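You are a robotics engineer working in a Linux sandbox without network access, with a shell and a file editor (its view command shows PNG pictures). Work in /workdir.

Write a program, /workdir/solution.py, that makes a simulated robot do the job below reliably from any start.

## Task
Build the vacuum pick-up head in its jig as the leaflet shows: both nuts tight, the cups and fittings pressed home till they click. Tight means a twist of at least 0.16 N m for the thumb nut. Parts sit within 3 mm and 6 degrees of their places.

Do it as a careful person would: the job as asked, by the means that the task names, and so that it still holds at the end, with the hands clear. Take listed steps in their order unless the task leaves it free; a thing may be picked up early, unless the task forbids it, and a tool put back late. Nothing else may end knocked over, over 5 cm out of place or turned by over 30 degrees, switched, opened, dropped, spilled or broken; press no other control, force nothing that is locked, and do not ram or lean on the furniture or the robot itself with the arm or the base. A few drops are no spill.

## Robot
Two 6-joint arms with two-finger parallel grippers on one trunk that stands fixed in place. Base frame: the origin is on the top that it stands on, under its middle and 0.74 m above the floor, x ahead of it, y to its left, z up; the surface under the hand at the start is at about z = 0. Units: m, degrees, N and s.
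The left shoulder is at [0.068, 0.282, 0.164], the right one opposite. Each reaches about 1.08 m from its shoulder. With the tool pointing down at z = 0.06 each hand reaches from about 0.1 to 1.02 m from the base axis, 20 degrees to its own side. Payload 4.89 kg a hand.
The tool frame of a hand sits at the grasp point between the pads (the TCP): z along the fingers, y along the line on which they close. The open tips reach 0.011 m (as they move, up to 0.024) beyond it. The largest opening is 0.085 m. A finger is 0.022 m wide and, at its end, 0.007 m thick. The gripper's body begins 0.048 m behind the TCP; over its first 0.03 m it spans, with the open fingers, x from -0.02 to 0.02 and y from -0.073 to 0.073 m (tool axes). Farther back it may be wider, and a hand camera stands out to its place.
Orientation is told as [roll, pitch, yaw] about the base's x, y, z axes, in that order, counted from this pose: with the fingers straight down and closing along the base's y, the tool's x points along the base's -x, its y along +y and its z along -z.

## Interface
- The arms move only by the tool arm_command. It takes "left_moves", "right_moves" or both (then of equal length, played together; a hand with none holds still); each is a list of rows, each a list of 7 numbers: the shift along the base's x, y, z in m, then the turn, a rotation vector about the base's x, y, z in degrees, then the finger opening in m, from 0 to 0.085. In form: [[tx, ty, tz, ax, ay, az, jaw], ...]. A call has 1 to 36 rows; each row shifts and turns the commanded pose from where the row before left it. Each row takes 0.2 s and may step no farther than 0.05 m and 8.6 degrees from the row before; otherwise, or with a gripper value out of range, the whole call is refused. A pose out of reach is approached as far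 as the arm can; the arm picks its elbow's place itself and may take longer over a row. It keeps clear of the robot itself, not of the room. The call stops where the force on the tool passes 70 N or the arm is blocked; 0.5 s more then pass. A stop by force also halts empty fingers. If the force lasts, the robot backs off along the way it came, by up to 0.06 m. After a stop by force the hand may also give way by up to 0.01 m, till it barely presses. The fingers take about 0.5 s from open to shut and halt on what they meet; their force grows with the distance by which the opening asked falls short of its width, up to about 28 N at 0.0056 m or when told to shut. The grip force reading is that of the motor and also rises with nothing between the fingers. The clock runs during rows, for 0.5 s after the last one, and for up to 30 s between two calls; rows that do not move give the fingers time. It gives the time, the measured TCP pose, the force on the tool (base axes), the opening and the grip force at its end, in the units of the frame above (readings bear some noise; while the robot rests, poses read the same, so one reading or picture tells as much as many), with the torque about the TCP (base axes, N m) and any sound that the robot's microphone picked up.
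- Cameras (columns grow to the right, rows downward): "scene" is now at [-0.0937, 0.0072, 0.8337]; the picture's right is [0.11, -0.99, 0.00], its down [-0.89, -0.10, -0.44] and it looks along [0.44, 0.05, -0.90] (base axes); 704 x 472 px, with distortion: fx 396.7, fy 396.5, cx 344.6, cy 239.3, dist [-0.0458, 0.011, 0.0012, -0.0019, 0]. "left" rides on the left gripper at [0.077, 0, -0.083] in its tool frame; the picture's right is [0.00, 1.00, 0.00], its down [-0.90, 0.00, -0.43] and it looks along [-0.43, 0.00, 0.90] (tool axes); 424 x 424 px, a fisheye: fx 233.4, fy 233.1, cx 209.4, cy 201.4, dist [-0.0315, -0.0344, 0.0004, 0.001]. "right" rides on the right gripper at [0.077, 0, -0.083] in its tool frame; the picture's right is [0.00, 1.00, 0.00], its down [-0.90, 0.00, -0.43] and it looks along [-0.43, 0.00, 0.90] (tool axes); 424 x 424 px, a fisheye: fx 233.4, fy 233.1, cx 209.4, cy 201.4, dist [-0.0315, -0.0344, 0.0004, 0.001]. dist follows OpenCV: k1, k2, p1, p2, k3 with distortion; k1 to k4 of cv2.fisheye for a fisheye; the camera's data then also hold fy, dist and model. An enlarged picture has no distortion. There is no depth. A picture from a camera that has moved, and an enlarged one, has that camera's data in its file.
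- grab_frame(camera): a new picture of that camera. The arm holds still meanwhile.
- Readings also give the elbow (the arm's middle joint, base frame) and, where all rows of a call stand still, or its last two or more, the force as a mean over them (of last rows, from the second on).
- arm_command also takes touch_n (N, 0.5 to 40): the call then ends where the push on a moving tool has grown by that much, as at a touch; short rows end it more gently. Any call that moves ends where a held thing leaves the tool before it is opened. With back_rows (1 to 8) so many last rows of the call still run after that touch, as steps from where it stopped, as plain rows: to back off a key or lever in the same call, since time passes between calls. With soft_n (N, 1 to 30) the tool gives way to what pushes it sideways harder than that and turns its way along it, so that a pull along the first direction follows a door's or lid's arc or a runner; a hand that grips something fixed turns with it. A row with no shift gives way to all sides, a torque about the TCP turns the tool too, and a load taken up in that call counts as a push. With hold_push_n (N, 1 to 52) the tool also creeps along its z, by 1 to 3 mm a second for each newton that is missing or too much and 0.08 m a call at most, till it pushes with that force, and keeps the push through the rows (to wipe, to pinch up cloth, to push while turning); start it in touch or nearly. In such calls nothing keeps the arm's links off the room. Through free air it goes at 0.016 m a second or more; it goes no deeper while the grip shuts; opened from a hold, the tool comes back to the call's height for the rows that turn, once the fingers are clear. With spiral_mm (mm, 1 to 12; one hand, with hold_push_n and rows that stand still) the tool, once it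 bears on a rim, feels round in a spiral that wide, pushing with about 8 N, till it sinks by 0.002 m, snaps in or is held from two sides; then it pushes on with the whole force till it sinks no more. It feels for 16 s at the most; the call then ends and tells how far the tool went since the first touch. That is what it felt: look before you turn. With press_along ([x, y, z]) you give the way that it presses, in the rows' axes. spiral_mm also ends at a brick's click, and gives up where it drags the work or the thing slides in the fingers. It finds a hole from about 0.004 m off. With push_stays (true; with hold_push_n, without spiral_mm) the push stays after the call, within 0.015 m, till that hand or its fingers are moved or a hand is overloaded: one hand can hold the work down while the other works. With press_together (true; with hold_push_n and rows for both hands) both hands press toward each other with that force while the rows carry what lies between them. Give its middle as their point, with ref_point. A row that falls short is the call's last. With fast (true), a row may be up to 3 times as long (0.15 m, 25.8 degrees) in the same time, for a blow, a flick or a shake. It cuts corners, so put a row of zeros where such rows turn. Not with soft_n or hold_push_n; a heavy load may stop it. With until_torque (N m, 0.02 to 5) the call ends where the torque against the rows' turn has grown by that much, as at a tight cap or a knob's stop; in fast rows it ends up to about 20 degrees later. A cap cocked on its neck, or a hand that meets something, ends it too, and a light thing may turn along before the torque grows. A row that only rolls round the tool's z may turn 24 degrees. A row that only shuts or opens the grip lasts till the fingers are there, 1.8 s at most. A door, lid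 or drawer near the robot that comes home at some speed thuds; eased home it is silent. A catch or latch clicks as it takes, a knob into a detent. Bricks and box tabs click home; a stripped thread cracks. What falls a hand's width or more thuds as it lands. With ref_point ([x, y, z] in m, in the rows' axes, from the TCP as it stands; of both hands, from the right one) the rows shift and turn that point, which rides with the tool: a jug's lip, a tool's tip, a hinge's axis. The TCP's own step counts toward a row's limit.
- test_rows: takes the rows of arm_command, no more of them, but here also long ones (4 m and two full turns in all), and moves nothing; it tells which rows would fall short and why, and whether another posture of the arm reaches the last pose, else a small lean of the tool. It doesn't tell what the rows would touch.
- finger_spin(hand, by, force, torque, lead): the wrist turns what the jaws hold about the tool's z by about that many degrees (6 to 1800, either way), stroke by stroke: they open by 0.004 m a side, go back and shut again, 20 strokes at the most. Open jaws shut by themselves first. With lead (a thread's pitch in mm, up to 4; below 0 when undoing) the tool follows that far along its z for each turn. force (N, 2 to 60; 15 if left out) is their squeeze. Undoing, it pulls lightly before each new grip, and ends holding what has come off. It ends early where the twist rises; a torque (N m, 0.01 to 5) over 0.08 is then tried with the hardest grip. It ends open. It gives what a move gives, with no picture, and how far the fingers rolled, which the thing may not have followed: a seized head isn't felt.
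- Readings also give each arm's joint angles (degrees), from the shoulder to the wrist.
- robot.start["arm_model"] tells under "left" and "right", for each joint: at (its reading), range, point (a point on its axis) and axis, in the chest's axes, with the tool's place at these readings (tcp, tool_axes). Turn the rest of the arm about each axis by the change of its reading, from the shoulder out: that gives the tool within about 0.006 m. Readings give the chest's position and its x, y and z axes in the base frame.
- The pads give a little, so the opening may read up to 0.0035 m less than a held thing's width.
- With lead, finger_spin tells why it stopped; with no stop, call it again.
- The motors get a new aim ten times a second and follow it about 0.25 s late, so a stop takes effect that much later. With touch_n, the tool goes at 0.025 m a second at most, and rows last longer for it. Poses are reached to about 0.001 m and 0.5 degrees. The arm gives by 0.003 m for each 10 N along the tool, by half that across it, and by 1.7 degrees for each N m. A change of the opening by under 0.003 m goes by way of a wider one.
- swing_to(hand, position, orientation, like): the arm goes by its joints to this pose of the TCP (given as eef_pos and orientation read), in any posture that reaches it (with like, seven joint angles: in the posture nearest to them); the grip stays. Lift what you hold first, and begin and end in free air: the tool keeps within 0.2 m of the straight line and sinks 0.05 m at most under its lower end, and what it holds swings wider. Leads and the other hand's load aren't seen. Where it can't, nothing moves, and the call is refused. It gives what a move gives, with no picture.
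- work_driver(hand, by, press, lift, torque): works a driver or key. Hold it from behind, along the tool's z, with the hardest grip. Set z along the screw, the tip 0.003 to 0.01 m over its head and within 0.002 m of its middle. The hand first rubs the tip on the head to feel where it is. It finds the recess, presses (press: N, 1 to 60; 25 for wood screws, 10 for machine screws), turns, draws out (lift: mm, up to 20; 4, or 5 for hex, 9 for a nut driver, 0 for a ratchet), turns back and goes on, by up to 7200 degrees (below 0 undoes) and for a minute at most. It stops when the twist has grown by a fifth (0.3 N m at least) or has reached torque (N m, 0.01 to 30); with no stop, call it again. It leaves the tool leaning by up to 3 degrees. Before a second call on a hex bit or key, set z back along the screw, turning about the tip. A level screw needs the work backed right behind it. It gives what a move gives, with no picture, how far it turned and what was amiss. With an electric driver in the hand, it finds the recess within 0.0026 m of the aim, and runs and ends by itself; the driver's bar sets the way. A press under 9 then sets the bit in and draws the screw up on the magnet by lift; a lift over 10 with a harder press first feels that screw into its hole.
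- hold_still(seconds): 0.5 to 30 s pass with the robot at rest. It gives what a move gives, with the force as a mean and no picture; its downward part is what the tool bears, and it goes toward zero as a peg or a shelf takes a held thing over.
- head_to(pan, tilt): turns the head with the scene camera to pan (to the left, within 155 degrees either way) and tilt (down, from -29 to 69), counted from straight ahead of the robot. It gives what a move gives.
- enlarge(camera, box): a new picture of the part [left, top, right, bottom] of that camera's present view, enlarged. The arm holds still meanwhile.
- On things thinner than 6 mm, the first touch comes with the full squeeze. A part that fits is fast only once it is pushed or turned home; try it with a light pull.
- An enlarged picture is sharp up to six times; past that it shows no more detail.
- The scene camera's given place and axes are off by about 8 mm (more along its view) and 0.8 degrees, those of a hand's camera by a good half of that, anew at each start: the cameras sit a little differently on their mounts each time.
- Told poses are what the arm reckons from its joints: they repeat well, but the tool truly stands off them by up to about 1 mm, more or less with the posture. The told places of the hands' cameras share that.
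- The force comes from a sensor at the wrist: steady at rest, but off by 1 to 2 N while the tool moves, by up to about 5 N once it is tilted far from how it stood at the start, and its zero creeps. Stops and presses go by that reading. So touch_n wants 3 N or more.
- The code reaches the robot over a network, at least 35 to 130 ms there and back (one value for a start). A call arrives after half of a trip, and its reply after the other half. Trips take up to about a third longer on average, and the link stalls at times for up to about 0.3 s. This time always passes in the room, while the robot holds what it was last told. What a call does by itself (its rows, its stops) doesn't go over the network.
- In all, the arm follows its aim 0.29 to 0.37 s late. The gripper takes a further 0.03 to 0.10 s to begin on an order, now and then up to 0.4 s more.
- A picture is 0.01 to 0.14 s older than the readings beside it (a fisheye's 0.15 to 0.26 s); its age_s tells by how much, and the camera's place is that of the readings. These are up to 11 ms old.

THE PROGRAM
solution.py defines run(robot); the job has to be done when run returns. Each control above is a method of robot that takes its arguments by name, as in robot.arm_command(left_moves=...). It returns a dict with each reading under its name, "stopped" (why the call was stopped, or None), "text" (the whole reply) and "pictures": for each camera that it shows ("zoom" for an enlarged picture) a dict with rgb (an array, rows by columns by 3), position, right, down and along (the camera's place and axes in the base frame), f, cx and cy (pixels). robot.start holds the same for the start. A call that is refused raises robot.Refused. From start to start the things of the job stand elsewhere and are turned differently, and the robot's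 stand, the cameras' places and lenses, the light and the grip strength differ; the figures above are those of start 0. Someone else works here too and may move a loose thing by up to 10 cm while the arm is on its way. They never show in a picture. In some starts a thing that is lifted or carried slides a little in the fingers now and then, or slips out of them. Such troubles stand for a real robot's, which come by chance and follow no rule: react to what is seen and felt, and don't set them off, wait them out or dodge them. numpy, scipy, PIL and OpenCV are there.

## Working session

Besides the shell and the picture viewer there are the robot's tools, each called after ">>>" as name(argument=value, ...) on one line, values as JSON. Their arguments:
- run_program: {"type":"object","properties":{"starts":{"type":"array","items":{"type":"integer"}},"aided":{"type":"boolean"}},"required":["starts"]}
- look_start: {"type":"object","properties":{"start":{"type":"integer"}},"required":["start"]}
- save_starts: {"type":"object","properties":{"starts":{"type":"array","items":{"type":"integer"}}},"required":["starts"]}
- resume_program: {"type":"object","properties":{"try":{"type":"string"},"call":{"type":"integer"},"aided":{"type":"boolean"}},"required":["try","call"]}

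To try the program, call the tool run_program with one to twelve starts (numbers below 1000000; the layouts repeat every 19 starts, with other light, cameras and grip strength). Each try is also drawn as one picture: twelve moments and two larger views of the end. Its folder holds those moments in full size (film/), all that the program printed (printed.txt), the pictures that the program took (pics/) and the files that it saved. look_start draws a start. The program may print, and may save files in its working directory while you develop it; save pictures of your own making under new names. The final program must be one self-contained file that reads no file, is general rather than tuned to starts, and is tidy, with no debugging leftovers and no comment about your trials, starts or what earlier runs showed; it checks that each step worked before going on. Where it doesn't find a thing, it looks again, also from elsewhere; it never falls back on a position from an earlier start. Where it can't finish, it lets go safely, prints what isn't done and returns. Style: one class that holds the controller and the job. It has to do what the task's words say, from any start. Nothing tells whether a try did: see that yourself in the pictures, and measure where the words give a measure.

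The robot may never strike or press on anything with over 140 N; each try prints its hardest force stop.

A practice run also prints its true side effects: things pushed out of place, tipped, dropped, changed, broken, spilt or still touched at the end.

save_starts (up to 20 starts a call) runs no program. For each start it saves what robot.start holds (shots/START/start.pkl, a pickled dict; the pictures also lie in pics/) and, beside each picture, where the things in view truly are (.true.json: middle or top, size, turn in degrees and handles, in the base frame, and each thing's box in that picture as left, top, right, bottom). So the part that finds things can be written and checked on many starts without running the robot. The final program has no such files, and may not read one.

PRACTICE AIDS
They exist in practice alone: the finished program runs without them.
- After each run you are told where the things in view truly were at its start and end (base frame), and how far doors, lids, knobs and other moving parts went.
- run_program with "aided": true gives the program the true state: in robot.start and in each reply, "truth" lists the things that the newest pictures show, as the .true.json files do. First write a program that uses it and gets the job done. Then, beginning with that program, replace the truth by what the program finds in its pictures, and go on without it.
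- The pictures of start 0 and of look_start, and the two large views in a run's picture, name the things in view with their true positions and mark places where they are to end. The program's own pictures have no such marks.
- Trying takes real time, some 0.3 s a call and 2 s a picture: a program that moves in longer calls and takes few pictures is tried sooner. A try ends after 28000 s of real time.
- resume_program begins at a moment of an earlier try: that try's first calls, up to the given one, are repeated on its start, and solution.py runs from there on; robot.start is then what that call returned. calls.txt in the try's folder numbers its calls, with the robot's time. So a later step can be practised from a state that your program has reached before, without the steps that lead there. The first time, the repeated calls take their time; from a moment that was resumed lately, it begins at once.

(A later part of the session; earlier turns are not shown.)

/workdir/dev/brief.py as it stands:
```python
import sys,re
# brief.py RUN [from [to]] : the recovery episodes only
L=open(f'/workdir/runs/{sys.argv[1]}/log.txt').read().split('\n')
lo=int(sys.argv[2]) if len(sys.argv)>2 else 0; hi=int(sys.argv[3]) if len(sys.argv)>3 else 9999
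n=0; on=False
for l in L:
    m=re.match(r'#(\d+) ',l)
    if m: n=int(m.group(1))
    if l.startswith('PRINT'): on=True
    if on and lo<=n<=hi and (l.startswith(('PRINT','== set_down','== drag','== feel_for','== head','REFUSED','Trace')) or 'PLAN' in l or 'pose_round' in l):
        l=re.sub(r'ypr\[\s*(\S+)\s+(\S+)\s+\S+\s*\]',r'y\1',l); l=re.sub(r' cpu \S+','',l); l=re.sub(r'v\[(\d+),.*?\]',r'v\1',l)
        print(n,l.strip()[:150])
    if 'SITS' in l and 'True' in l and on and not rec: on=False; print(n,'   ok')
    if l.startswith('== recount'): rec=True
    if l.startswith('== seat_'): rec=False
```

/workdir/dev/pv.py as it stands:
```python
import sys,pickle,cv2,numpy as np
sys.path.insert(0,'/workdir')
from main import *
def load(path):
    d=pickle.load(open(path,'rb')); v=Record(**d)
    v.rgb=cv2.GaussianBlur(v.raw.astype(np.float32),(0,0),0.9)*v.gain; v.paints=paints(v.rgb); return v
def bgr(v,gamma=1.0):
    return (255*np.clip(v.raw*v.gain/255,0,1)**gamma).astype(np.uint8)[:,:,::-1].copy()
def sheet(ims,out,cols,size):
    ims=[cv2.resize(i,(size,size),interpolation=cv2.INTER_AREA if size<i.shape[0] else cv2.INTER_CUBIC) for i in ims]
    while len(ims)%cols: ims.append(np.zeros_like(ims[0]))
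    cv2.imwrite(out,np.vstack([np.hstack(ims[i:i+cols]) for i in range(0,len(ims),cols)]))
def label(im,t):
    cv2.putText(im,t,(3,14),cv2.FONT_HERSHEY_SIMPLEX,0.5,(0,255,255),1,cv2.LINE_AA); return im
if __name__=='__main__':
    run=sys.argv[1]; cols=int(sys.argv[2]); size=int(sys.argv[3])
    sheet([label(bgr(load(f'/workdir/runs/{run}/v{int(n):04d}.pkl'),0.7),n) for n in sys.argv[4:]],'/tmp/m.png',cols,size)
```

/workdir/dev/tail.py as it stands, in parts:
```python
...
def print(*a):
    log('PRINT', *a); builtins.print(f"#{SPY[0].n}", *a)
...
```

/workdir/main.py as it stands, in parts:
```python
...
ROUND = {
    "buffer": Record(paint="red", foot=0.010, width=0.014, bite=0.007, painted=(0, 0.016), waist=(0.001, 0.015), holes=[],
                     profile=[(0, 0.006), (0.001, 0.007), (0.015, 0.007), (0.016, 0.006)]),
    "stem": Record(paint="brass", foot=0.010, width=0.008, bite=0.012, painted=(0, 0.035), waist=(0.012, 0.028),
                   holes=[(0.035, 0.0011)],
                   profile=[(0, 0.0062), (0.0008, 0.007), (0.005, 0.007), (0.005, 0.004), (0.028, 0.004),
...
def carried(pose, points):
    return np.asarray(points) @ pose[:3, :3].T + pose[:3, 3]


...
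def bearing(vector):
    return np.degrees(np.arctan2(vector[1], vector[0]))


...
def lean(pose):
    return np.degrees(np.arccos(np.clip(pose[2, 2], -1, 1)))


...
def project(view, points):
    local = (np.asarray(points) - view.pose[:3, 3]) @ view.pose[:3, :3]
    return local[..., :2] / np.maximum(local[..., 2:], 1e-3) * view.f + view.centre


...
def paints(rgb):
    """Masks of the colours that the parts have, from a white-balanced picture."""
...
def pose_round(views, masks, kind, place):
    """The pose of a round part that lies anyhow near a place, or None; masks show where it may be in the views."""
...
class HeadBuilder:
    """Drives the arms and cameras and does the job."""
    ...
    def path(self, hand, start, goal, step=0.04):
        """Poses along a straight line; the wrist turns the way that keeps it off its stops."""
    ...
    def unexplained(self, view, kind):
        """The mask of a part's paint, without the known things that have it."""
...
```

>>> run_program(starts=[28,29,31,32,33,34], aided=true)

```text
start 28: the program ran to its end; ended at 313 s after 228 calls; force stops 0; side effects: none; picture: runs/023_start28/film.png
truly, at the start (base frame, m): vacuum manifold middle [0.405, 0.267, 0.021], turned -71.0 degrees; cover plate middle [0.436, -0.169, 0.017], turned -88.0 degrees; stem buffer middle [0.093, 0.236, 0.018], turned -100.0 degrees; cup stem middle [0.144, 0.227, 0.028], turned -100.0 degrees; stem buffer middle [0.085, 0.19, 0.018], turned -100.0 degrees; cup stem middle [0.136, 0.181, 0.028], turned -100.0 degrees; suction cup middle [0.188, -0.182, 0.022], turned -103.0 degrees; suction cup middle [0.178, -0.227, 0.022], turned -103.0 degrees; suction cup middle [0.167, -0.272, 0.022], turned -103.0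 degrees; suction cup middle [0.157, -0.317, 0.022], turned -103.0 degrees; air fitting middle [0.218, -0.283, 0.021], turned -103.0 degrees; air fitting middle [0.239, -0.194, 0.021], turned -103.0 degrees; vacuum sensor middle [0.208, -0.328, 0.027], turned -103.0 degrees; exhaust silencer middle [0.228, -0.238, 0.027], turned -103.0 degrees; thumb nut middle [0.314, 0.059, 0.008], turned -98.0 degrees; thumb nut middle [0.359, 0.013, 0.008], turned -101.0 degrees
truly, at the end (base frame, m): vacuum manifold middle [0.237, 0.035, 0.029], turned -90.0 degrees; cover plate middle [0.436, -0.169, 0.017], turned -88.0 degrees; stem buffer middle [0.225, -0.025, 0.02], turned 145.0 degrees; cup stem middle [0.16, 0.317, 0.028], turned -100.0 degrees; stem buffer middle [0.225, 0.055, 0.02], turned 146.0 degrees; cup stem middle [0.152, 0.272, 0.028], turned -100.0 degrees; stem buffer middle [0.225, 0.095, 0.02], turned 170.0 degrees; cup stem middle [0.144, 0.227, 0.028], turned -100.0 degrees; stem buffer middle [0.225, 0.015, 0.02], turned -101.0 degrees; cup stem middle [0.136, 0.181, 0.028], turned -100.0 degrees; suction cup middle [0.188, -0.182, 0.022], turned -103.0 degrees; suction cup middle [0.178, -0.227, 0.022], turned -103.0 degrees; suction cup middle [0.167, -0.272, 0.022], turned -103.0 degrees; suction cup middle [0.157, -0.317, 0.022], turned -103.0 degrees; air fitting middle [0.218, -0.283, 0.021], turned -103.0 degrees; air fitting middle [0.239, -0.194, 0.021], turned -103.0 degrees
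#162 buffer: the fingers met something on their way down
#184 buffer: the fingers met something on their way down
#228 The pick-up head is built.

start 29: the program ran to its end; ended at 213 s after 183 calls; force stops 0; side effects: none; picture: runs/023_start29/film.png
truly, at the start (base frame, m): vacuum manifold middle [0.425, 0.27, 0.021], turned -121.0 degrees; cover plate middle [0.358, -0.146, 0.017], turned -114.0 degrees; stem buffer middle [0.12, 0.329, 0.018], turned -79.0 degrees; cup stem middle [0.171, 0.339, 0.028], turned -79.0 degrees; stem buffer middle [0.129, 0.284, 0.018], turned -79.0 degrees; cup stem middle [0.18, 0.294, 0.028], turned -79.0 degrees; stem buffer middle [0.138, 0.239, 0.018], turned -79.0 degrees; cup stem middle [0.189, 0.249, 0.028], turned -79.0 degrees; stem buffer middle [0.147, 0.194, 0.018], turned -79.0 degrees; cup stem middle [0.198, 0.204, 0.028], turned -79.0 degrees; suction cup middle [0.109, -0.045, 0.022], turned -91.0 degrees; suction cup middle [0.108, -0.091, 0.022], turned -91.0 degrees; suction cup middle [0.107, -0.137, 0.022], turned -91.0 degrees; suction cup middle [0.106, -0.183, 0.022], turned -91.0 degrees; air fitting middle [0.159, -0.138, 0.021], turned -91.0 degrees; air fitting middle [0.161, -0.046, 0.021], turned -91.0 degrees
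truly, at the end (base frame, m): vacuum manifold middle [0.238, 0.035, 0.029], turned -90.0 degrees; cover plate middle [0.358, -0.146, 0.017], turned -114.0 degrees; stem buffer middle [0.225, -0.025, 0.02], turned 169.0 degrees; cup stem middle [0.171, 0.339, 0.028], turned -79.0 degrees; stem buffer middle [0.226, 0.055, 0.02], turned 169.0 degrees; cup stem middle [0.18, 0.294, 0.028], turned -79.0 degrees; stem buffer middle [0.226, 0.015, 0.02], turned -79.0 degrees; cup stem middle [0.189, 0.249, 0.028], turned -79.0 degrees; stem buffer middle [0.226, 0.095, 0.02], turned -79.0 degrees; cup stem middle [0.198, 0.204, 0.028], turned -79.0 degrees; suction cup middle [0.109, -0.045, 0.022], turned -91.0 degrees; suction cup middle [0.108, -0.091, 0.022], turned -91.0 degrees; suction cup middle [0.107, -0.137, 0.022], turned -91.0 degrees; suction cup middle [0.106, -0.183, 0.022], turned -91.0 degrees; air fitting middle [0.159, -0.138, 0.021], turned -91.0 degrees; air fitting middle [0.161, -0.046, 0.021], turned -91.0 degrees
#183 The pick-up head is built.

start 31: the program ran to its end; ended at 585 s after 313 calls; force stops 0; side effects: none; picture: runs/023_start31/film.png
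truly, at the start (base frame, m): vacuum manifold middle [0.478, 0.236, 0.021], turned -89.0 degrees; cover plate middle [0.442, -0.093, 0.017], turned -73.0 degrees; stem buffer middle [0.267, 0.382, 0.018], turned -87.0 degrees; cup stem middle [0.319, 0.384, 0.028], turned -87.0 degrees; stem buffer middle [0.269, 0.336, 0.018], turned -87.0 degrees; cup stem middle [0.321, 0.338, 0.028], turned -87.0 degrees; stem buffer middle [0.271, 0.29, 0.018], turned -87.0 degrees; cup stem middle [0.323, 0.292, 0.028], turned -87.0 degrees; stem buffer middle [0.274, 0.244, 0.018], turned -87.0 degrees; cup stem middle [0.325, 0.246, 0.028], turned -87.0 degrees; suction cup middle [0.11, -0.181, 0.022], turned -78.0 degrees; suction cup middle [0.119, -0.226, 0.022], turned -78.0 degrees; suction cup middle [0.129, -0.271, 0.022], turned -78.0 degrees; suction cup middle [0.139, -0.316, 0.022], turned -78.0 degrees; air fitting middle [0.18, -0.26, 0.021], turned -78.0 degrees; air fitting middle [0.161, -0.17, 0.021], turned -78.0 degrees
truly, at the end (base frame, m): vacuum manifold middle [0.238, 0.035, 0.029], turned -90.0 degrees; cover plate middle [0.226, 0.036, 0.037], turned -90.0 degrees; stem buffer middle [0.267, 0.382, 0.018], turned -87.0 degrees; cup stem middle [0.319, 0.384, 0.028], turned -87.0 degrees; stem buffer middle [0.269, 0.336, 0.018], turned -87.0 degrees; cup stem middle [0.321, 0.338, 0.028], turned -87.0 degrees; stem buffer middle [0.271, 0.29, 0.018], turned -87.0 degrees; cup stem middle [0.323, 0.292, 0.028], turned -87.0 degrees; stem buffer middle [0.274, 0.244, 0.018], turned -87.0 degrees; cup stem middle [0.325, 0.246, 0.028], turned -87.0 degrees; suction cup middle [0.11, -0.181, 0.022], turned -78.0 degrees; suction cup middle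 [0.3, -0.18, 0.012], turned -103.0 degrees; suction cup middle [0.129, -0.271, 0.022], turned -78.0 degrees; suction cup middle [0.139, -0.316, 0.022], turned -78.0 degrees; air fitting middle [0.18, -0.26, 0.021], turned -78.0 degrees; air fitting middle [0.161, -0.171, 0.021], turned -78.0 degrees
#88 PUT nut 0.086 0.031 -0.002 0
#162 PUT nut -0.086 0.031 -0.002 0
#259 PUT cup 0.087 0.032 0 0
#313 Not in place: 4 buffer, 4 stem, 2 nut, 2 fitting, 1 sensor, 1 silencer, 4 cup.

start 32: the program ran to its end; ended at 993 s after 499 calls; force stops 0; side effects: none; picture: runs/023_start32/film.png
truly, at the start (base frame, m): vacuum manifold middle [0.47, 0.262, 0.021], turned -85.0 degrees; cover plate middle [0.461, -0.171, 0.017], turned -76.0 degrees; stem buffer middle [0.222, 0.409, 0.018], turned -107.0 degrees; cup stem middle [0.271, 0.394, 0.028], turned -107.0 degrees; stem buffer middle [0.208, 0.365, 0.018], turned -107.0 degrees; cup stem middle [0.258, 0.35, 0.028], turned -107.0 degrees; stem buffer middle [0.195, 0.321, 0.018], turned -107.0 degrees; cup stem middle [0.245, 0.306, 0.028], turned -107.0 degrees; stem buffer middle [0.182, 0.277, 0.018], turned -107.0 degrees; cup stem middle [0.231, 0.262, 0.028], turned -107.0 degrees; suction cup middle [0.092, -0.051, 0.022], turned -81.0 degrees; suction cup middle [0.099, -0.096, 0.022], turned -81.0 degrees; suction cup middle [0.106, -0.141, 0.022], turned -81.0 degrees; suction cup middle [0.113, -0.187, 0.022], turned -81.0 degrees; air fitting middle [0.158, -0.133, 0.021], turned -81.0 degrees; air fitting middle [0.143, -0.042, 0.021], turned -81.0 degrees
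truly, at the end (base frame, m): vacuum manifold middle [0.237, 0.036, 0.029], turned -90.0 degrees; cover plate middle [0.224, 0.036, 0.037], turned -90.0 degrees; stem buffer middle [0.222, 0.409, 0.018], turned -107.0 degrees; cup stem middle [0.271, 0.394, 0.028], turned -107.0 degrees; stem buffer middle [0.208, 0.365, 0.018], turned -107.0 degrees; cup stem middle [0.258, 0.35, 0.028], turned -107.0 degrees; stem buffer middle [0.195, 0.321, 0.018], turned -107.0 degrees; cup stem middle [0.245, 0.306, 0.028], turned -107.0 degrees; stem buffer middle [0.182, 0.277, 0.018], turned -107.0 degrees; cup stem middle [0.231, 0.262, 0.028], turned -107.0 degrees; suction cup middle [0.092, -0.051, 0.022], turned -81.0 degrees; suction cup middle [0.099, -0.096, 0.022], turned -81.0 degrees; suction cup middle [0.106, -0.141, 0.022], turned -81.0 degrees; suction cup middle [0.113, -0.187, 0.022], turned -81.0 degrees; air fitting middle [0.158, -0.133, 0.021], turned -81.0 degrees; air fitting middle [0.143, -0.042, 0.021], turned -81.0 degrees
#92 PUT sensor 0.015299999999999998 0.036 0.006 -12
#171 PUT sensor 0.004 0.029 0.004 0
#221 PUT sensor 0.03 0.027 0.004 0
#275 sensor it is nowhere to be seen
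#327 sensor it is nowhere to be seen
#379 sensor it is nowhere to be seen
#379 GAVE UP sensor
#397 PUT silencer 0.04 0.029 0.004 0
#445 PUT silencer 0.054 0.037 0.004 -12
#499 Not in place: 4 buffer, 4 stem, 2 nut, 2 fitting, 1 sensor, 1 silencer, 4 cup.

start 33: the program ran to its end; ended at 259 s after 156 calls; force stops 0; side effects: none; picture: runs/023_start33/film.png
truly, at the start (base frame, m): vacuum manifold middle [0.415, 0.318, 0.021], turned -114.0 degrees; cover plate middle [0.364, -0.258, 0.017], turned -100.0 degrees; stem buffer middle [0.244, 0.363, 0.018], turned -105.0 degrees; cup stem middle [0.294, 0.349, 0.028], turned -105.0 degrees; stem buffer middle [0.232, 0.318, 0.018], turned -105.0 degrees; cup stem middle [0.283, 0.305, 0.028], turned -105.0 degrees; stem buffer middle [0.221, 0.274, 0.018], turned -105.0 degrees; cup stem middle [0.271, 0.26, 0.028], turned -105.0 degrees; stem buffer middle [0.209, 0.229, 0.018], turned -105.0 degrees; cup stem middle [0.259, 0.216, 0.028], turned -105.0 degrees; suction cup middle [0.15, -0.164, 0.022], turned -116.0 degrees; suction cup middle [0.129, -0.206, 0.022], turned -116.0 degrees; suction cup middle [0.109, -0.247, 0.022], turned -116.0 degrees; suction cup middle [0.089, -0.288, 0.022], turned -116.0 degrees; air fitting middle [0.156, -0.27, 0.021], turned -116.0 degrees; air fitting middle [0.196, -0.187, 0.021], turned -116.0 degrees
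truly, at the end (base frame, m): vacuum manifold middle [0.237, 0.034, 0.029], turned -90.0 degrees; cover plate middle [0.364, -0.258, 0.017], turned -100.0 degrees; stem buffer middle [0.244, 0.363, 0.018], turned -105.0 degrees; cup stem middle [0.294, 0.349, 0.028], turned -105.0 degrees; stem buffer middle [0.232, 0.318, 0.018], turned -105.0 degrees; cup stem middle [0.36, 0.1, 0.018], turned 53.0 degrees; stem buffer middle [0.221, 0.274, 0.018], turned -105.0 degrees; cup stem middle [0.271, 0.26, 0.028], turned -105.0 degrees; stem buffer middle [0.224, 0.054, 0.02], turned -100.0 degrees; cup stem middle [0.225, 0.054, 0.046], turned -102.0 degrees; suction cup middle [0.15, -0.164, 0.022], turned -116.0 degrees; suction cup middle [0.129, -0.206, 0.022], turned -116.0 degrees; suction cup middle [0.109, -0.247, 0.022], turned -116.0 degrees; suction cup middle [0.089, -0.288, 0.022], turned -116.0 degrees; air fitting middle [0.156, -0.27, 0.021], turned -116.0 degrees; air fitting middle [0.196, -0.187, 0.021], turned -116.0 degrees
#104 PUT stem -0.006500000000000001 -0.004 0.003 0
#127 PUT stem -0.02 0.014 0.003 0
#156 Not in place: 3 buffer, 3 stem, 1 cover, 2 nut, 2 fitting, 1 sensor, 1 silencer, 4 cup.

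start 34: the program ran to its end; ended at 722 s after 339 calls; force stops 0; side effects: none; picture: runs/023_start34/film.png
truly, at the start (base frame, m): vacuum manifold middle [0.408, 0.326, 0.021], turned -67.0 degrees; cover plate middle [0.372, -0.218, 0.017], turned -104.0 degrees; cup stem middle [0.151, 0.301, 0.028], turned -94.0 degrees; stem buffer middle [0.096, 0.259, 0.018], turned -94.0 degrees; cup stem middle [0.148, 0.255, 0.028], turned -94.0 degrees; stem buffer middle [0.092, 0.213, 0.018], turned -94.0 degrees; cup stem middle [0.144, 0.209, 0.028], turned -94.0 degrees; stem buffer middle [0.089, 0.167, 0.018], turned -94.0 degrees; cup stem middle [0.141, 0.163, 0.028], turned -94.0 degrees; suction cup middle [0.22, -0.141, 0.022], turned -96.0 degrees; suction cup middle [0.215, -0.186, 0.022], turned -96.0 degrees; suction cup middle [0.211, -0.232, 0.022], turned -96.0 degrees; suction cup middle [0.206, -0.278, 0.022], turned -96.0 degrees; air fitting middle [0.262, -0.237, 0.021], turned -96.0 degrees; air fitting middle [0.272, -0.146, 0.021], turned -96.0 degrees; vacuum sensor middle [0.258, -0.283, 0.027], turned -96.0 degrees
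truly, at the end (base frame, m): vacuum manifold middle [0.237, 0.035, 0.029], turned -90.0 degrees; cover plate middle [0.225, 0.035, 0.037], turned -90.0 degrees; stem buffer middle [0.099, 0.305, 0.018], turned -94.0 degrees; cup stem middle [0.151, 0.301, 0.028], turned -94.0 degrees; stem buffer middle [0.096, 0.259, 0.018], turned -94.0 degrees; cup stem middle [0.148, 0.255, 0.028], turned -94.0 degrees; stem buffer middle [0.092, 0.213, 0.018], turned -94.0 degrees; cup stem middle [0.144, 0.209, 0.028], turned -94.0 degrees; stem buffer middle [0.089, 0.167, 0.018], turned -94.0 degrees; cup stem middle [0.141, 0.163, 0.028], turned -94.0 degrees; suction cup middle [0.22, -0.141, 0.022], turned -96.0 degrees; suction cup middle [0.215, -0.186, 0.022], turned -96.0 degrees; suction cup middle [0.211, -0.232, 0.022], turned -96.0 degrees; suction cup middle [0.206, -0.278, 0.022], turned -96.0 degrees; air fitting middle [0.248, 0.065, 0.044], turned -98.0 degrees; air fitting middle [0.272, -0.146, 0.021], turned -96.0 degrees
#118 PUT fitting -0.036 0.026 0.004 -12
#195 fitting it is nowhere to be seen
#265 fitting it is nowhere to be seen
#335 fitting it is nowhere to be seen
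#335 GAVE UP fitting
#339 Not in place: 4 buffer, 4 stem, 2 nut, 2 fitting, 1 sensor, 1 silencer, 4 cup.
```

```bash
cd /workdir; grep -E "PLAN buffer|PRINT" runs/023_start2[89]/log.txt | cut -c17-190; grep -E -B6 -A1 "PRINT buffer" runs/023_start28/log.txt | cut -c1-250; python3 dev/brief.py 023_start31; python3 dev/brief.py 023_start33
```

```text
/log.txt:   PLAN buffer at [93.3 236.7 10.0] ypr[80.1  0.   0. ]: right yaw 95 pitch 0 rest 0 final True open 26.0 cost -139 gap 12.0 cpu 0.3
/log.txt:   PLAN buffer at [101.4 282.5 10.0] ypr[80.1  0.   0. ]: right yaw 110 pitch 0 rest 0 final True open 26.0 cost -141 gap 12.0 cpu 0.3
/log.txt:   PLAN buffer at [85.4 190.9 10.0] ypr[80.1  0.   0. ]: right yaw 5 pitch 0 rest 0 final True open 26.0 cost -143 gap 12.0 cpu 0.3
/log.txt:   PLAN buffer at [109.3 328.4 10.0] ypr[80.1  0.   0. ]: NONE
/log.txt:   PLAN buffer at [108.6 326.0 9.9] ypr[-75.9   0.    0. ]: right yaw 119 pitch -15 rest -15 final True open 26.0 cost -75 gap 0.1 cpu 0.1
/log.txt:PRINT buffer: the fingers met something on their way down
/log.txt:   PLAN buffer at [108.4 325.8 10.1] ypr[26.3  0.   0. ]: right yaw 116 pitch -15 rest -15 final True open 26.0 cost -53 gap 0.2 cpu 0.1
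/log.txt:PRINT buffer: the fingers met something on their way down
/log.txt:   PLAN buffer at [108.5 325.7 10.0] ypr[53.2  0.   0. ]: right yaw 113 pitch -15 rest -15 final True open 26.0 cost -1 gap 7.8 cpu 0.1
/log.txt:PRINT The pick-up head is built.
/log.txt:   PLAN buffer at [144.8 193.2 10.0] ypr[101.8   0.    0. ]: right yaw -3 pitch 0 rest 0 final True open 26.0 cost -144 gap 12.0 cpu 0.4
/log.txt:   PLAN buffer at [125.9 283.7 10.0] ypr[101.8   0.    0. ]: right yaw 117 pitch 0 rest 0 final True open 26.0 cost -143 gap 12.0 cpu 0.4
/log.txt:   PLAN buffer at [135.4 238.7 10.0] ypr[101.8   0.    0. ]: right yaw -3 pitch 0 rest 0 final True open 26.0 cost -144 gap 12.0 cpu 0.4
/log.txt:   PLAN buffer at [116.8 328.8 10.0] ypr[101.8   0.    0. ]: right yaw 117 pitch -15 rest -15 final True open 26.0 cost 0 gap 9.1 cpu 0.2
/log.txt:   PLAN buffer at [119.6 328.9 10.0] ypr[101.8   0.    0. ]: right yaw 117 pitch -15 rest -15 final True open 26.0 cost 2 gap 10.5 cpu 0.3
/log.txt:PRINT The pick-up head is built.
#158 test every row is in reach
   PLAN buffer at [108.6 326.0 9.9] ypr[-75.9   0.    0. ]: right yaw 119 pitch -15 rest -15 final True open 26.0 cost -75 gap 0.1 cpu 0.1
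#159 t208.2 arm_ r n20 j26  -> [114.9, 314.5, 72.1] [0.1, -14.8, 119.1] F[0.2, -1.0, 0.1] M[0.14, 0.04, -0.02] w26.5 g0.1 
#160 t209.5 arm_ r n3 j26  -> [115.1, 313.3, 69.1] [-0.2, -15.2, 119.2] F[0.1, -0.6, -0.2] M[0.09, 0.0, 0.0] w26.5 g0.1 
#161 t212.2 arm_ r n10 j26 {'touch_n': 6} -> [114.7, 314.3, 67.1] [-0.2, -15.2, 119.2] F[-0.1, -0.9, 0.0] M[0.14, 0.0, -0.02] w26.5 g0.1 
#162 t213.1 arm_ r n1 j26  -> [118.1, 308.6, 91.2] [-0.2, -15.2, 119.2] F[0.0, -0.6, -0.4] M[0.1, 0.0, 0.0] w26.5 g0.1 
PRINT buffer: the fingers met something on their way down
== get_clear
--
#180 test every row is in reach
   PLAN buffer at [108.4 325.8 10.1] ypr[26.3  0.   0. ]: right yaw 116 pitch -15 rest -15 final True open 26.0 cost -53 gap 0.2 cpu 0.1
#181 t247.7 arm_ r n21 j26  -> [114.7, 314.8, 72.2] [-0.1, -14.9, 116.2] F[-0.1, -0.3, 0.2] M[0.06, -0.03, 0.01] w26.0 g0.1 
#182 t249.0 arm_ r n3 j26  -> [113.9, 314.7, 68.8] [-0.1, -14.9, 116.2] F[0.3, -1.1, 0.3] M[0.15, 0.04, -0.01] w26.0 g0.1 
#183 t251.3 arm_ r n8 j26 {'touch_n': 6} -> [113.9, 314.7, 68.9] [-0.1, -14.9, 116.2] F[0.2, -0.9, 0.0] M[0.14, 0.03, -0.01] w26.0 g0.1 
#184 t252.4 arm_ r n1 j26  -> [117.0, 308.8, 91.0] [-0.1, -15.0, 116.2] F[0.0, -0.3, -0.5] M[0.07, 0.02, 0.01] w26.0 g0.0 
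PRINT buffer: the fingers met something on their way down
== get_clear
86 PRINT regained nut
88 PRINT PUT nut 0.086 0.031 -0.002 0
127 pose_round v122 nut near [278. -85.  20.] -> [269.7 -87.0 17.8] y19.1 lean 88
129 PLAN nut at [269.7 -87.0 17.8] y19.1: left yaw -161 pitch -28 rest 60 final False open 34.0 cost 16 gap 12.0
133 == set_down
152 pose_round v147 nut near [358. -99.  20.] -> [359.8 -100.7 0.6] y-48.7 lean 0
154 PLAN nut at [359.8 -100.7 0.6] y-48.7: left yaw -4 pitch 0 rest 0 final True open 34.0 cost -144 gap 12.0
160 PRINT regained nut
162 PRINT PUT nut -0.086 0.031 -0.002 0
180 pose_round v175 nut near [319. 134.  20.] -> [320.2 127.0 9.9] y60.1 lean 87
182 PLAN nut at [320.2 127.0 9.9] y60.1: right yaw 60 pitch 0 rest 3 final False open 34.0 cost 131 gap 12.0
186 == set_down
205 pose_round v200 nut near [359. 137.  20.] -> [360.4 131.7 9.3] y89.1 lean 88
207 PLAN nut at [360.4 131.7 9.3] y89.1: right yaw -91 pitch -28 rest 60 final False open 34.0 cost -10 gap 12.0
211 == set_down
230 pose_round v225 nut near [359. 137.  20.] -> [360.8 139.6 0.1] y-31.4 lean 0
232 PLAN nut at [360.8 139.6 0.1] y-31.4: right yaw -1 pitch 0 rest 0 final True open 34.0 cost -144 gap 12.0
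238 PRINT regained nut
238 == set_down
250 PLAN cup at [118.9 -228.3 10.0] y102.2: left yaw -3 pitch 0 rest 0 final True open 32.5 cost -144 gap 12.0
257 PRINT regained cup
259 PRINT PUT cup 0.087 0.032 0 0
272 pose_round v267 cup near [ 295. -159.   20.] -> [310.0 -164.0 10.2] y-174.2 lean 86
274 PLAN cup at [310.0 -164.0 10.2] y-174.2: left yaw 6 pitch -33 rest 53 final False open 32.5 cost -62 gap 12.0
278 == set_down
297 pose_round v292 cup near [ 300. -180.   20.] -> [300.5 -180.7 -0.0] y82.8 lean 0
299 PLAN cup at [300.5 -180.7 -0.0] y82.8: left yaw -7 pitch 0 rest 0 final True open 32.5 cost -143 gap 12.0
305 PRINT regained cup
305 == set_down
313 PRINT Not in place: 4 buffer, 4 stem, 2 nut, 2 fitting, 1 sensor, 1 silencer, 4 cup.
102 PRINT regained stem
104 PRINT PUT stem -0.006500000000000001 -0.004 0.003 0
117 pose_round v112 stem near [224.  42.  20.] -> [221.2 41.6 34.1] y-150.5 lean 0
119 PLAN stem at [221.2 41.6 34.1] y-150.5: right yaw 45 pitch 0 rest 0 final True open 20.0 cost -65 gap 12.0
125 PRINT regained stem
127 PRINT PUT stem -0.02 0.014 0.003 0
140 pose_round v135 stem near [244.  60.  20.] -> [238.7 55.2 33.9] y-165.8 lean 0
142 PLAN stem at [238.7 55.2 33.9] y-165.8: right yaw -151 pitch 0 rest 0 final True open 20.0 cost -54 gap 12.0
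148 PRINT regained stem
148 == set_down
156 PRINT Not in place: 3 buffer, 3 stem, 1 cover, 2 nut, 2 fitting, 1 sensor, 1 silencer, 4 cup.
```

```bash
cd /workdir; python3 dev/brief.py 023_start32 | cut -c1-140 | grep -v PLAN; python3 dev/brief.py 023_start34 0 200| cut -c1-140; grep TRUTH runs/023_start3[24]/log.txt | cut -c1-250; python3 - <<'E'
import sys; sys.path.insert(0,'/workdir/dev')
from pv import *
import glob,json
def near(run,n):
    fs=sorted(glob.glob(f'/workdir/runs/{run}/v*.pkl')); return min(fs,key=lambda f:abs(int(f[-8:-4])-n))
ims=[]
for run,n in (('023_start32',226),('023_start32',383),('023_start34',123),('023_start34',338)):
    f=near(run,n); v=load(f); im=bgr(v,0.7)
    b=pickle.load(open(sorted(glob.glob(f'/workdir/runs/{run}/s*.pkl'))[-1],'rb'))
    c=project(v,carried(b['manifold'],(0.03 if '32' in run else -0.03,0.02,0))).astype(int); s=90
    ims.append(label(cv2.resize(im[c[1]-s:c[1]+s,c[0]-s:c[0]+s],(360,360),interpolation=cv2.INTER_CUBIC),run[-2:]+' '+f[-8:-4]))
sheet(ims,'/tmp/m.png',4,360)
E
```

```text
90 PRINT regained sensor
92 PRINT PUT sensor 0.015299999999999998 0.036 0.006 -12
105 pose_round v100 sensor near [257.  15.  20.] -> [268.3 17.5 37.9] y-179.7 lean 68
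111 == set_down
121 == head_views
161 pose_round v156 sensor near [395.  58.  20.] -> [399.7 60.2 0.8] y25.2 lean 0
169 PRINT regained sensor
171 PRINT PUT sensor 0.004 0.029 0.004 0
175 == head_views
211 pose_round v206 sensor near [261.  27.  20.] -> [254.1 31.9 35.0] y-95.4 lean 0
219 PRINT regained sensor
221 PRINT PUT sensor 0.03 0.027 0.004 0
225 == head_views
274 PRINT sensor it is nowhere to be seen
277 == head_views
326 PRINT sensor it is nowhere to be seen
329 == head_views
378 PRINT sensor it is nowhere to be seen
378 PRINT GAVE UP sensor
395 PRINT regained silencer
397 PRINT PUT silencer 0.04 0.029 0.004 0
410 pose_round v405 silencer near [315.  39.  20.] -> [339.9 44.8 7.3] y-162.8 lean 89
416 == set_down
435 pose_round v430 silencer near [403.  56.  20.] -> [401.0 58.4 -0.5] y160.8 lean 0
443 PRINT regained silencer
445 PRINT PUT silencer 0.054 0.037 0.004 -12
458 pose_round v453 silencer near [228. -27.  20.] -> [254.6 -19.4 47.1] y-179.2 lean 89
464 == set_down
483 pose_round v478 silencer near [ 342. -143.   20.] -> [340.5 -141.0 -0.3] y144.6 lean 0
491 PRINT regained silencer
491 == set_down
499 PRINT Not in place: 4 buffer, 4 stem, 2 nut, 2 fitting, 1 sensor, 1 silencer, 4 cup.
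116 PRINT regained fitting
118 PRINT PUT fitting -0.036 0.026 0.004 -12
136 pose_round v131 fitting near [257.  87.  20.] -> None
136 == head_views
172 pose_round v167 fitting near [258.  48.  20.] -> None
194 PRINT fitting it is nowhere to be seen
runs/023_start32/log.txt:   TRUTH 382 []
runs/023_start34/log.txt:   TRUTH 338 [('air fitting', [0.248, 0.065, 0.044], -98.0, 60), ('air fitting', [0.272, -0.146, 0.021], -96.0, 0)]
```

View /tmp/m.png

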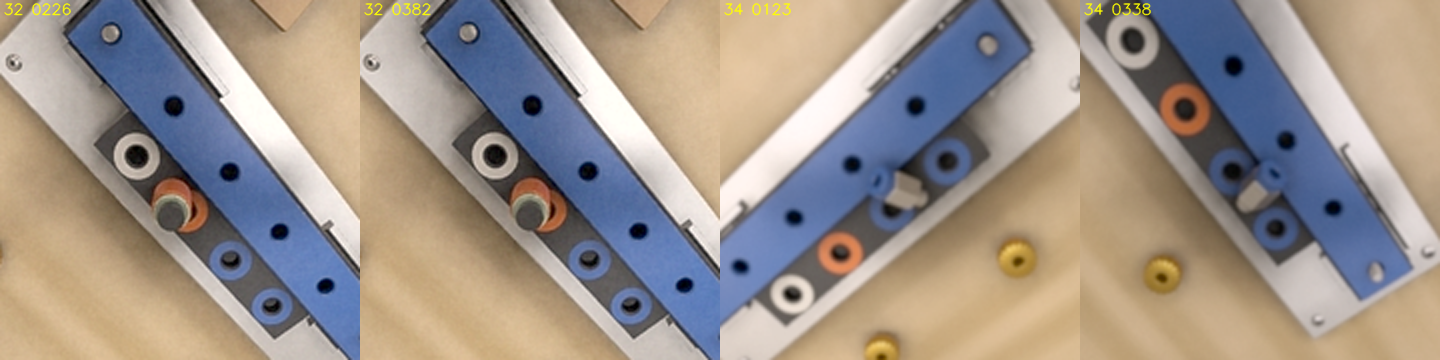

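```bash
cd /workdir; grep pose_round runs/023_start34/log.txt | cut -c1-90; cat > dev/t_metal.py <<'E'
import sys; sys.path.insert(0,'/workdir/dev')
from pv import *
import main,copy,time
np.set_printoptions(suppress=True,linewidth=200,precision=1)
ROUND['hex']=copy.copy(ROUND['fitting']); ROUND['hex'].paint='white'; ROUND['hex'].painted=(0,0.0229)
ims=[]
for ns,place in (((131,134,137),(0.257,0.087,0.02)),((167,170,173),(0.258,0.048,0.02))):
    vs=[load(f'/workdir/runs/023_start34/v{n:04d}.pkl') for n in ns]
    for v in vs:
        im=bgr(v,0.7); m=v.paints['white']; im[m]=im[m]*0.5+np.array([0,0,127]); ims.append(im)
    b=HeadBuilder.__new__(HeadBuilder); vars(b).update(pickle.load(open(sorted(__import__('glob').glob('/workdir/runs/023_start34/s*.pkl'))[-1],'rb')))
    b.built.append(('cover',0,0))
    p=pose_round(vs,[b.unexplained(v,'hex') for v in vs],'hex',np.array(place))
    print(None if p is None else (carried(p,(0,0,0.0145))*1e3,lean(p),bearing(p[:3,2])))
sheet(ims,'/tmp/m.png',3,400)
E
python3 dev/t_metal.py
```

```text
   pose_round v[131, 134, 137] fitting near [257.  87.  20.] -> None cpu 2.0
   pose_round v[167, 170, 173] fitting near [258.  48.  20.] -> None cpu 2.1
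   pose_round v[201, 204, 207] fitting near [257.  93.  20.] -> None cpu 1.9
   pose_round v[237, 240, 243] fitting near [260.  47.  20.] -> None cpu 2.3
   pose_round v[271, 274, 277] fitting near [256.  93.  20.] -> None cpu 2.0
   pose_round v[307, 310, 313] fitting near [259.  47.  20.] -> None cpu 2.3
(array([248.4,  65.5,  44.8]), np.float64(59.91376879701665), np.float64(-163.60092456753594))
(array([248.4,  65.9,  44.5]), np.float64(59.45985905320001), np.float64(-162.87613222558466))
```

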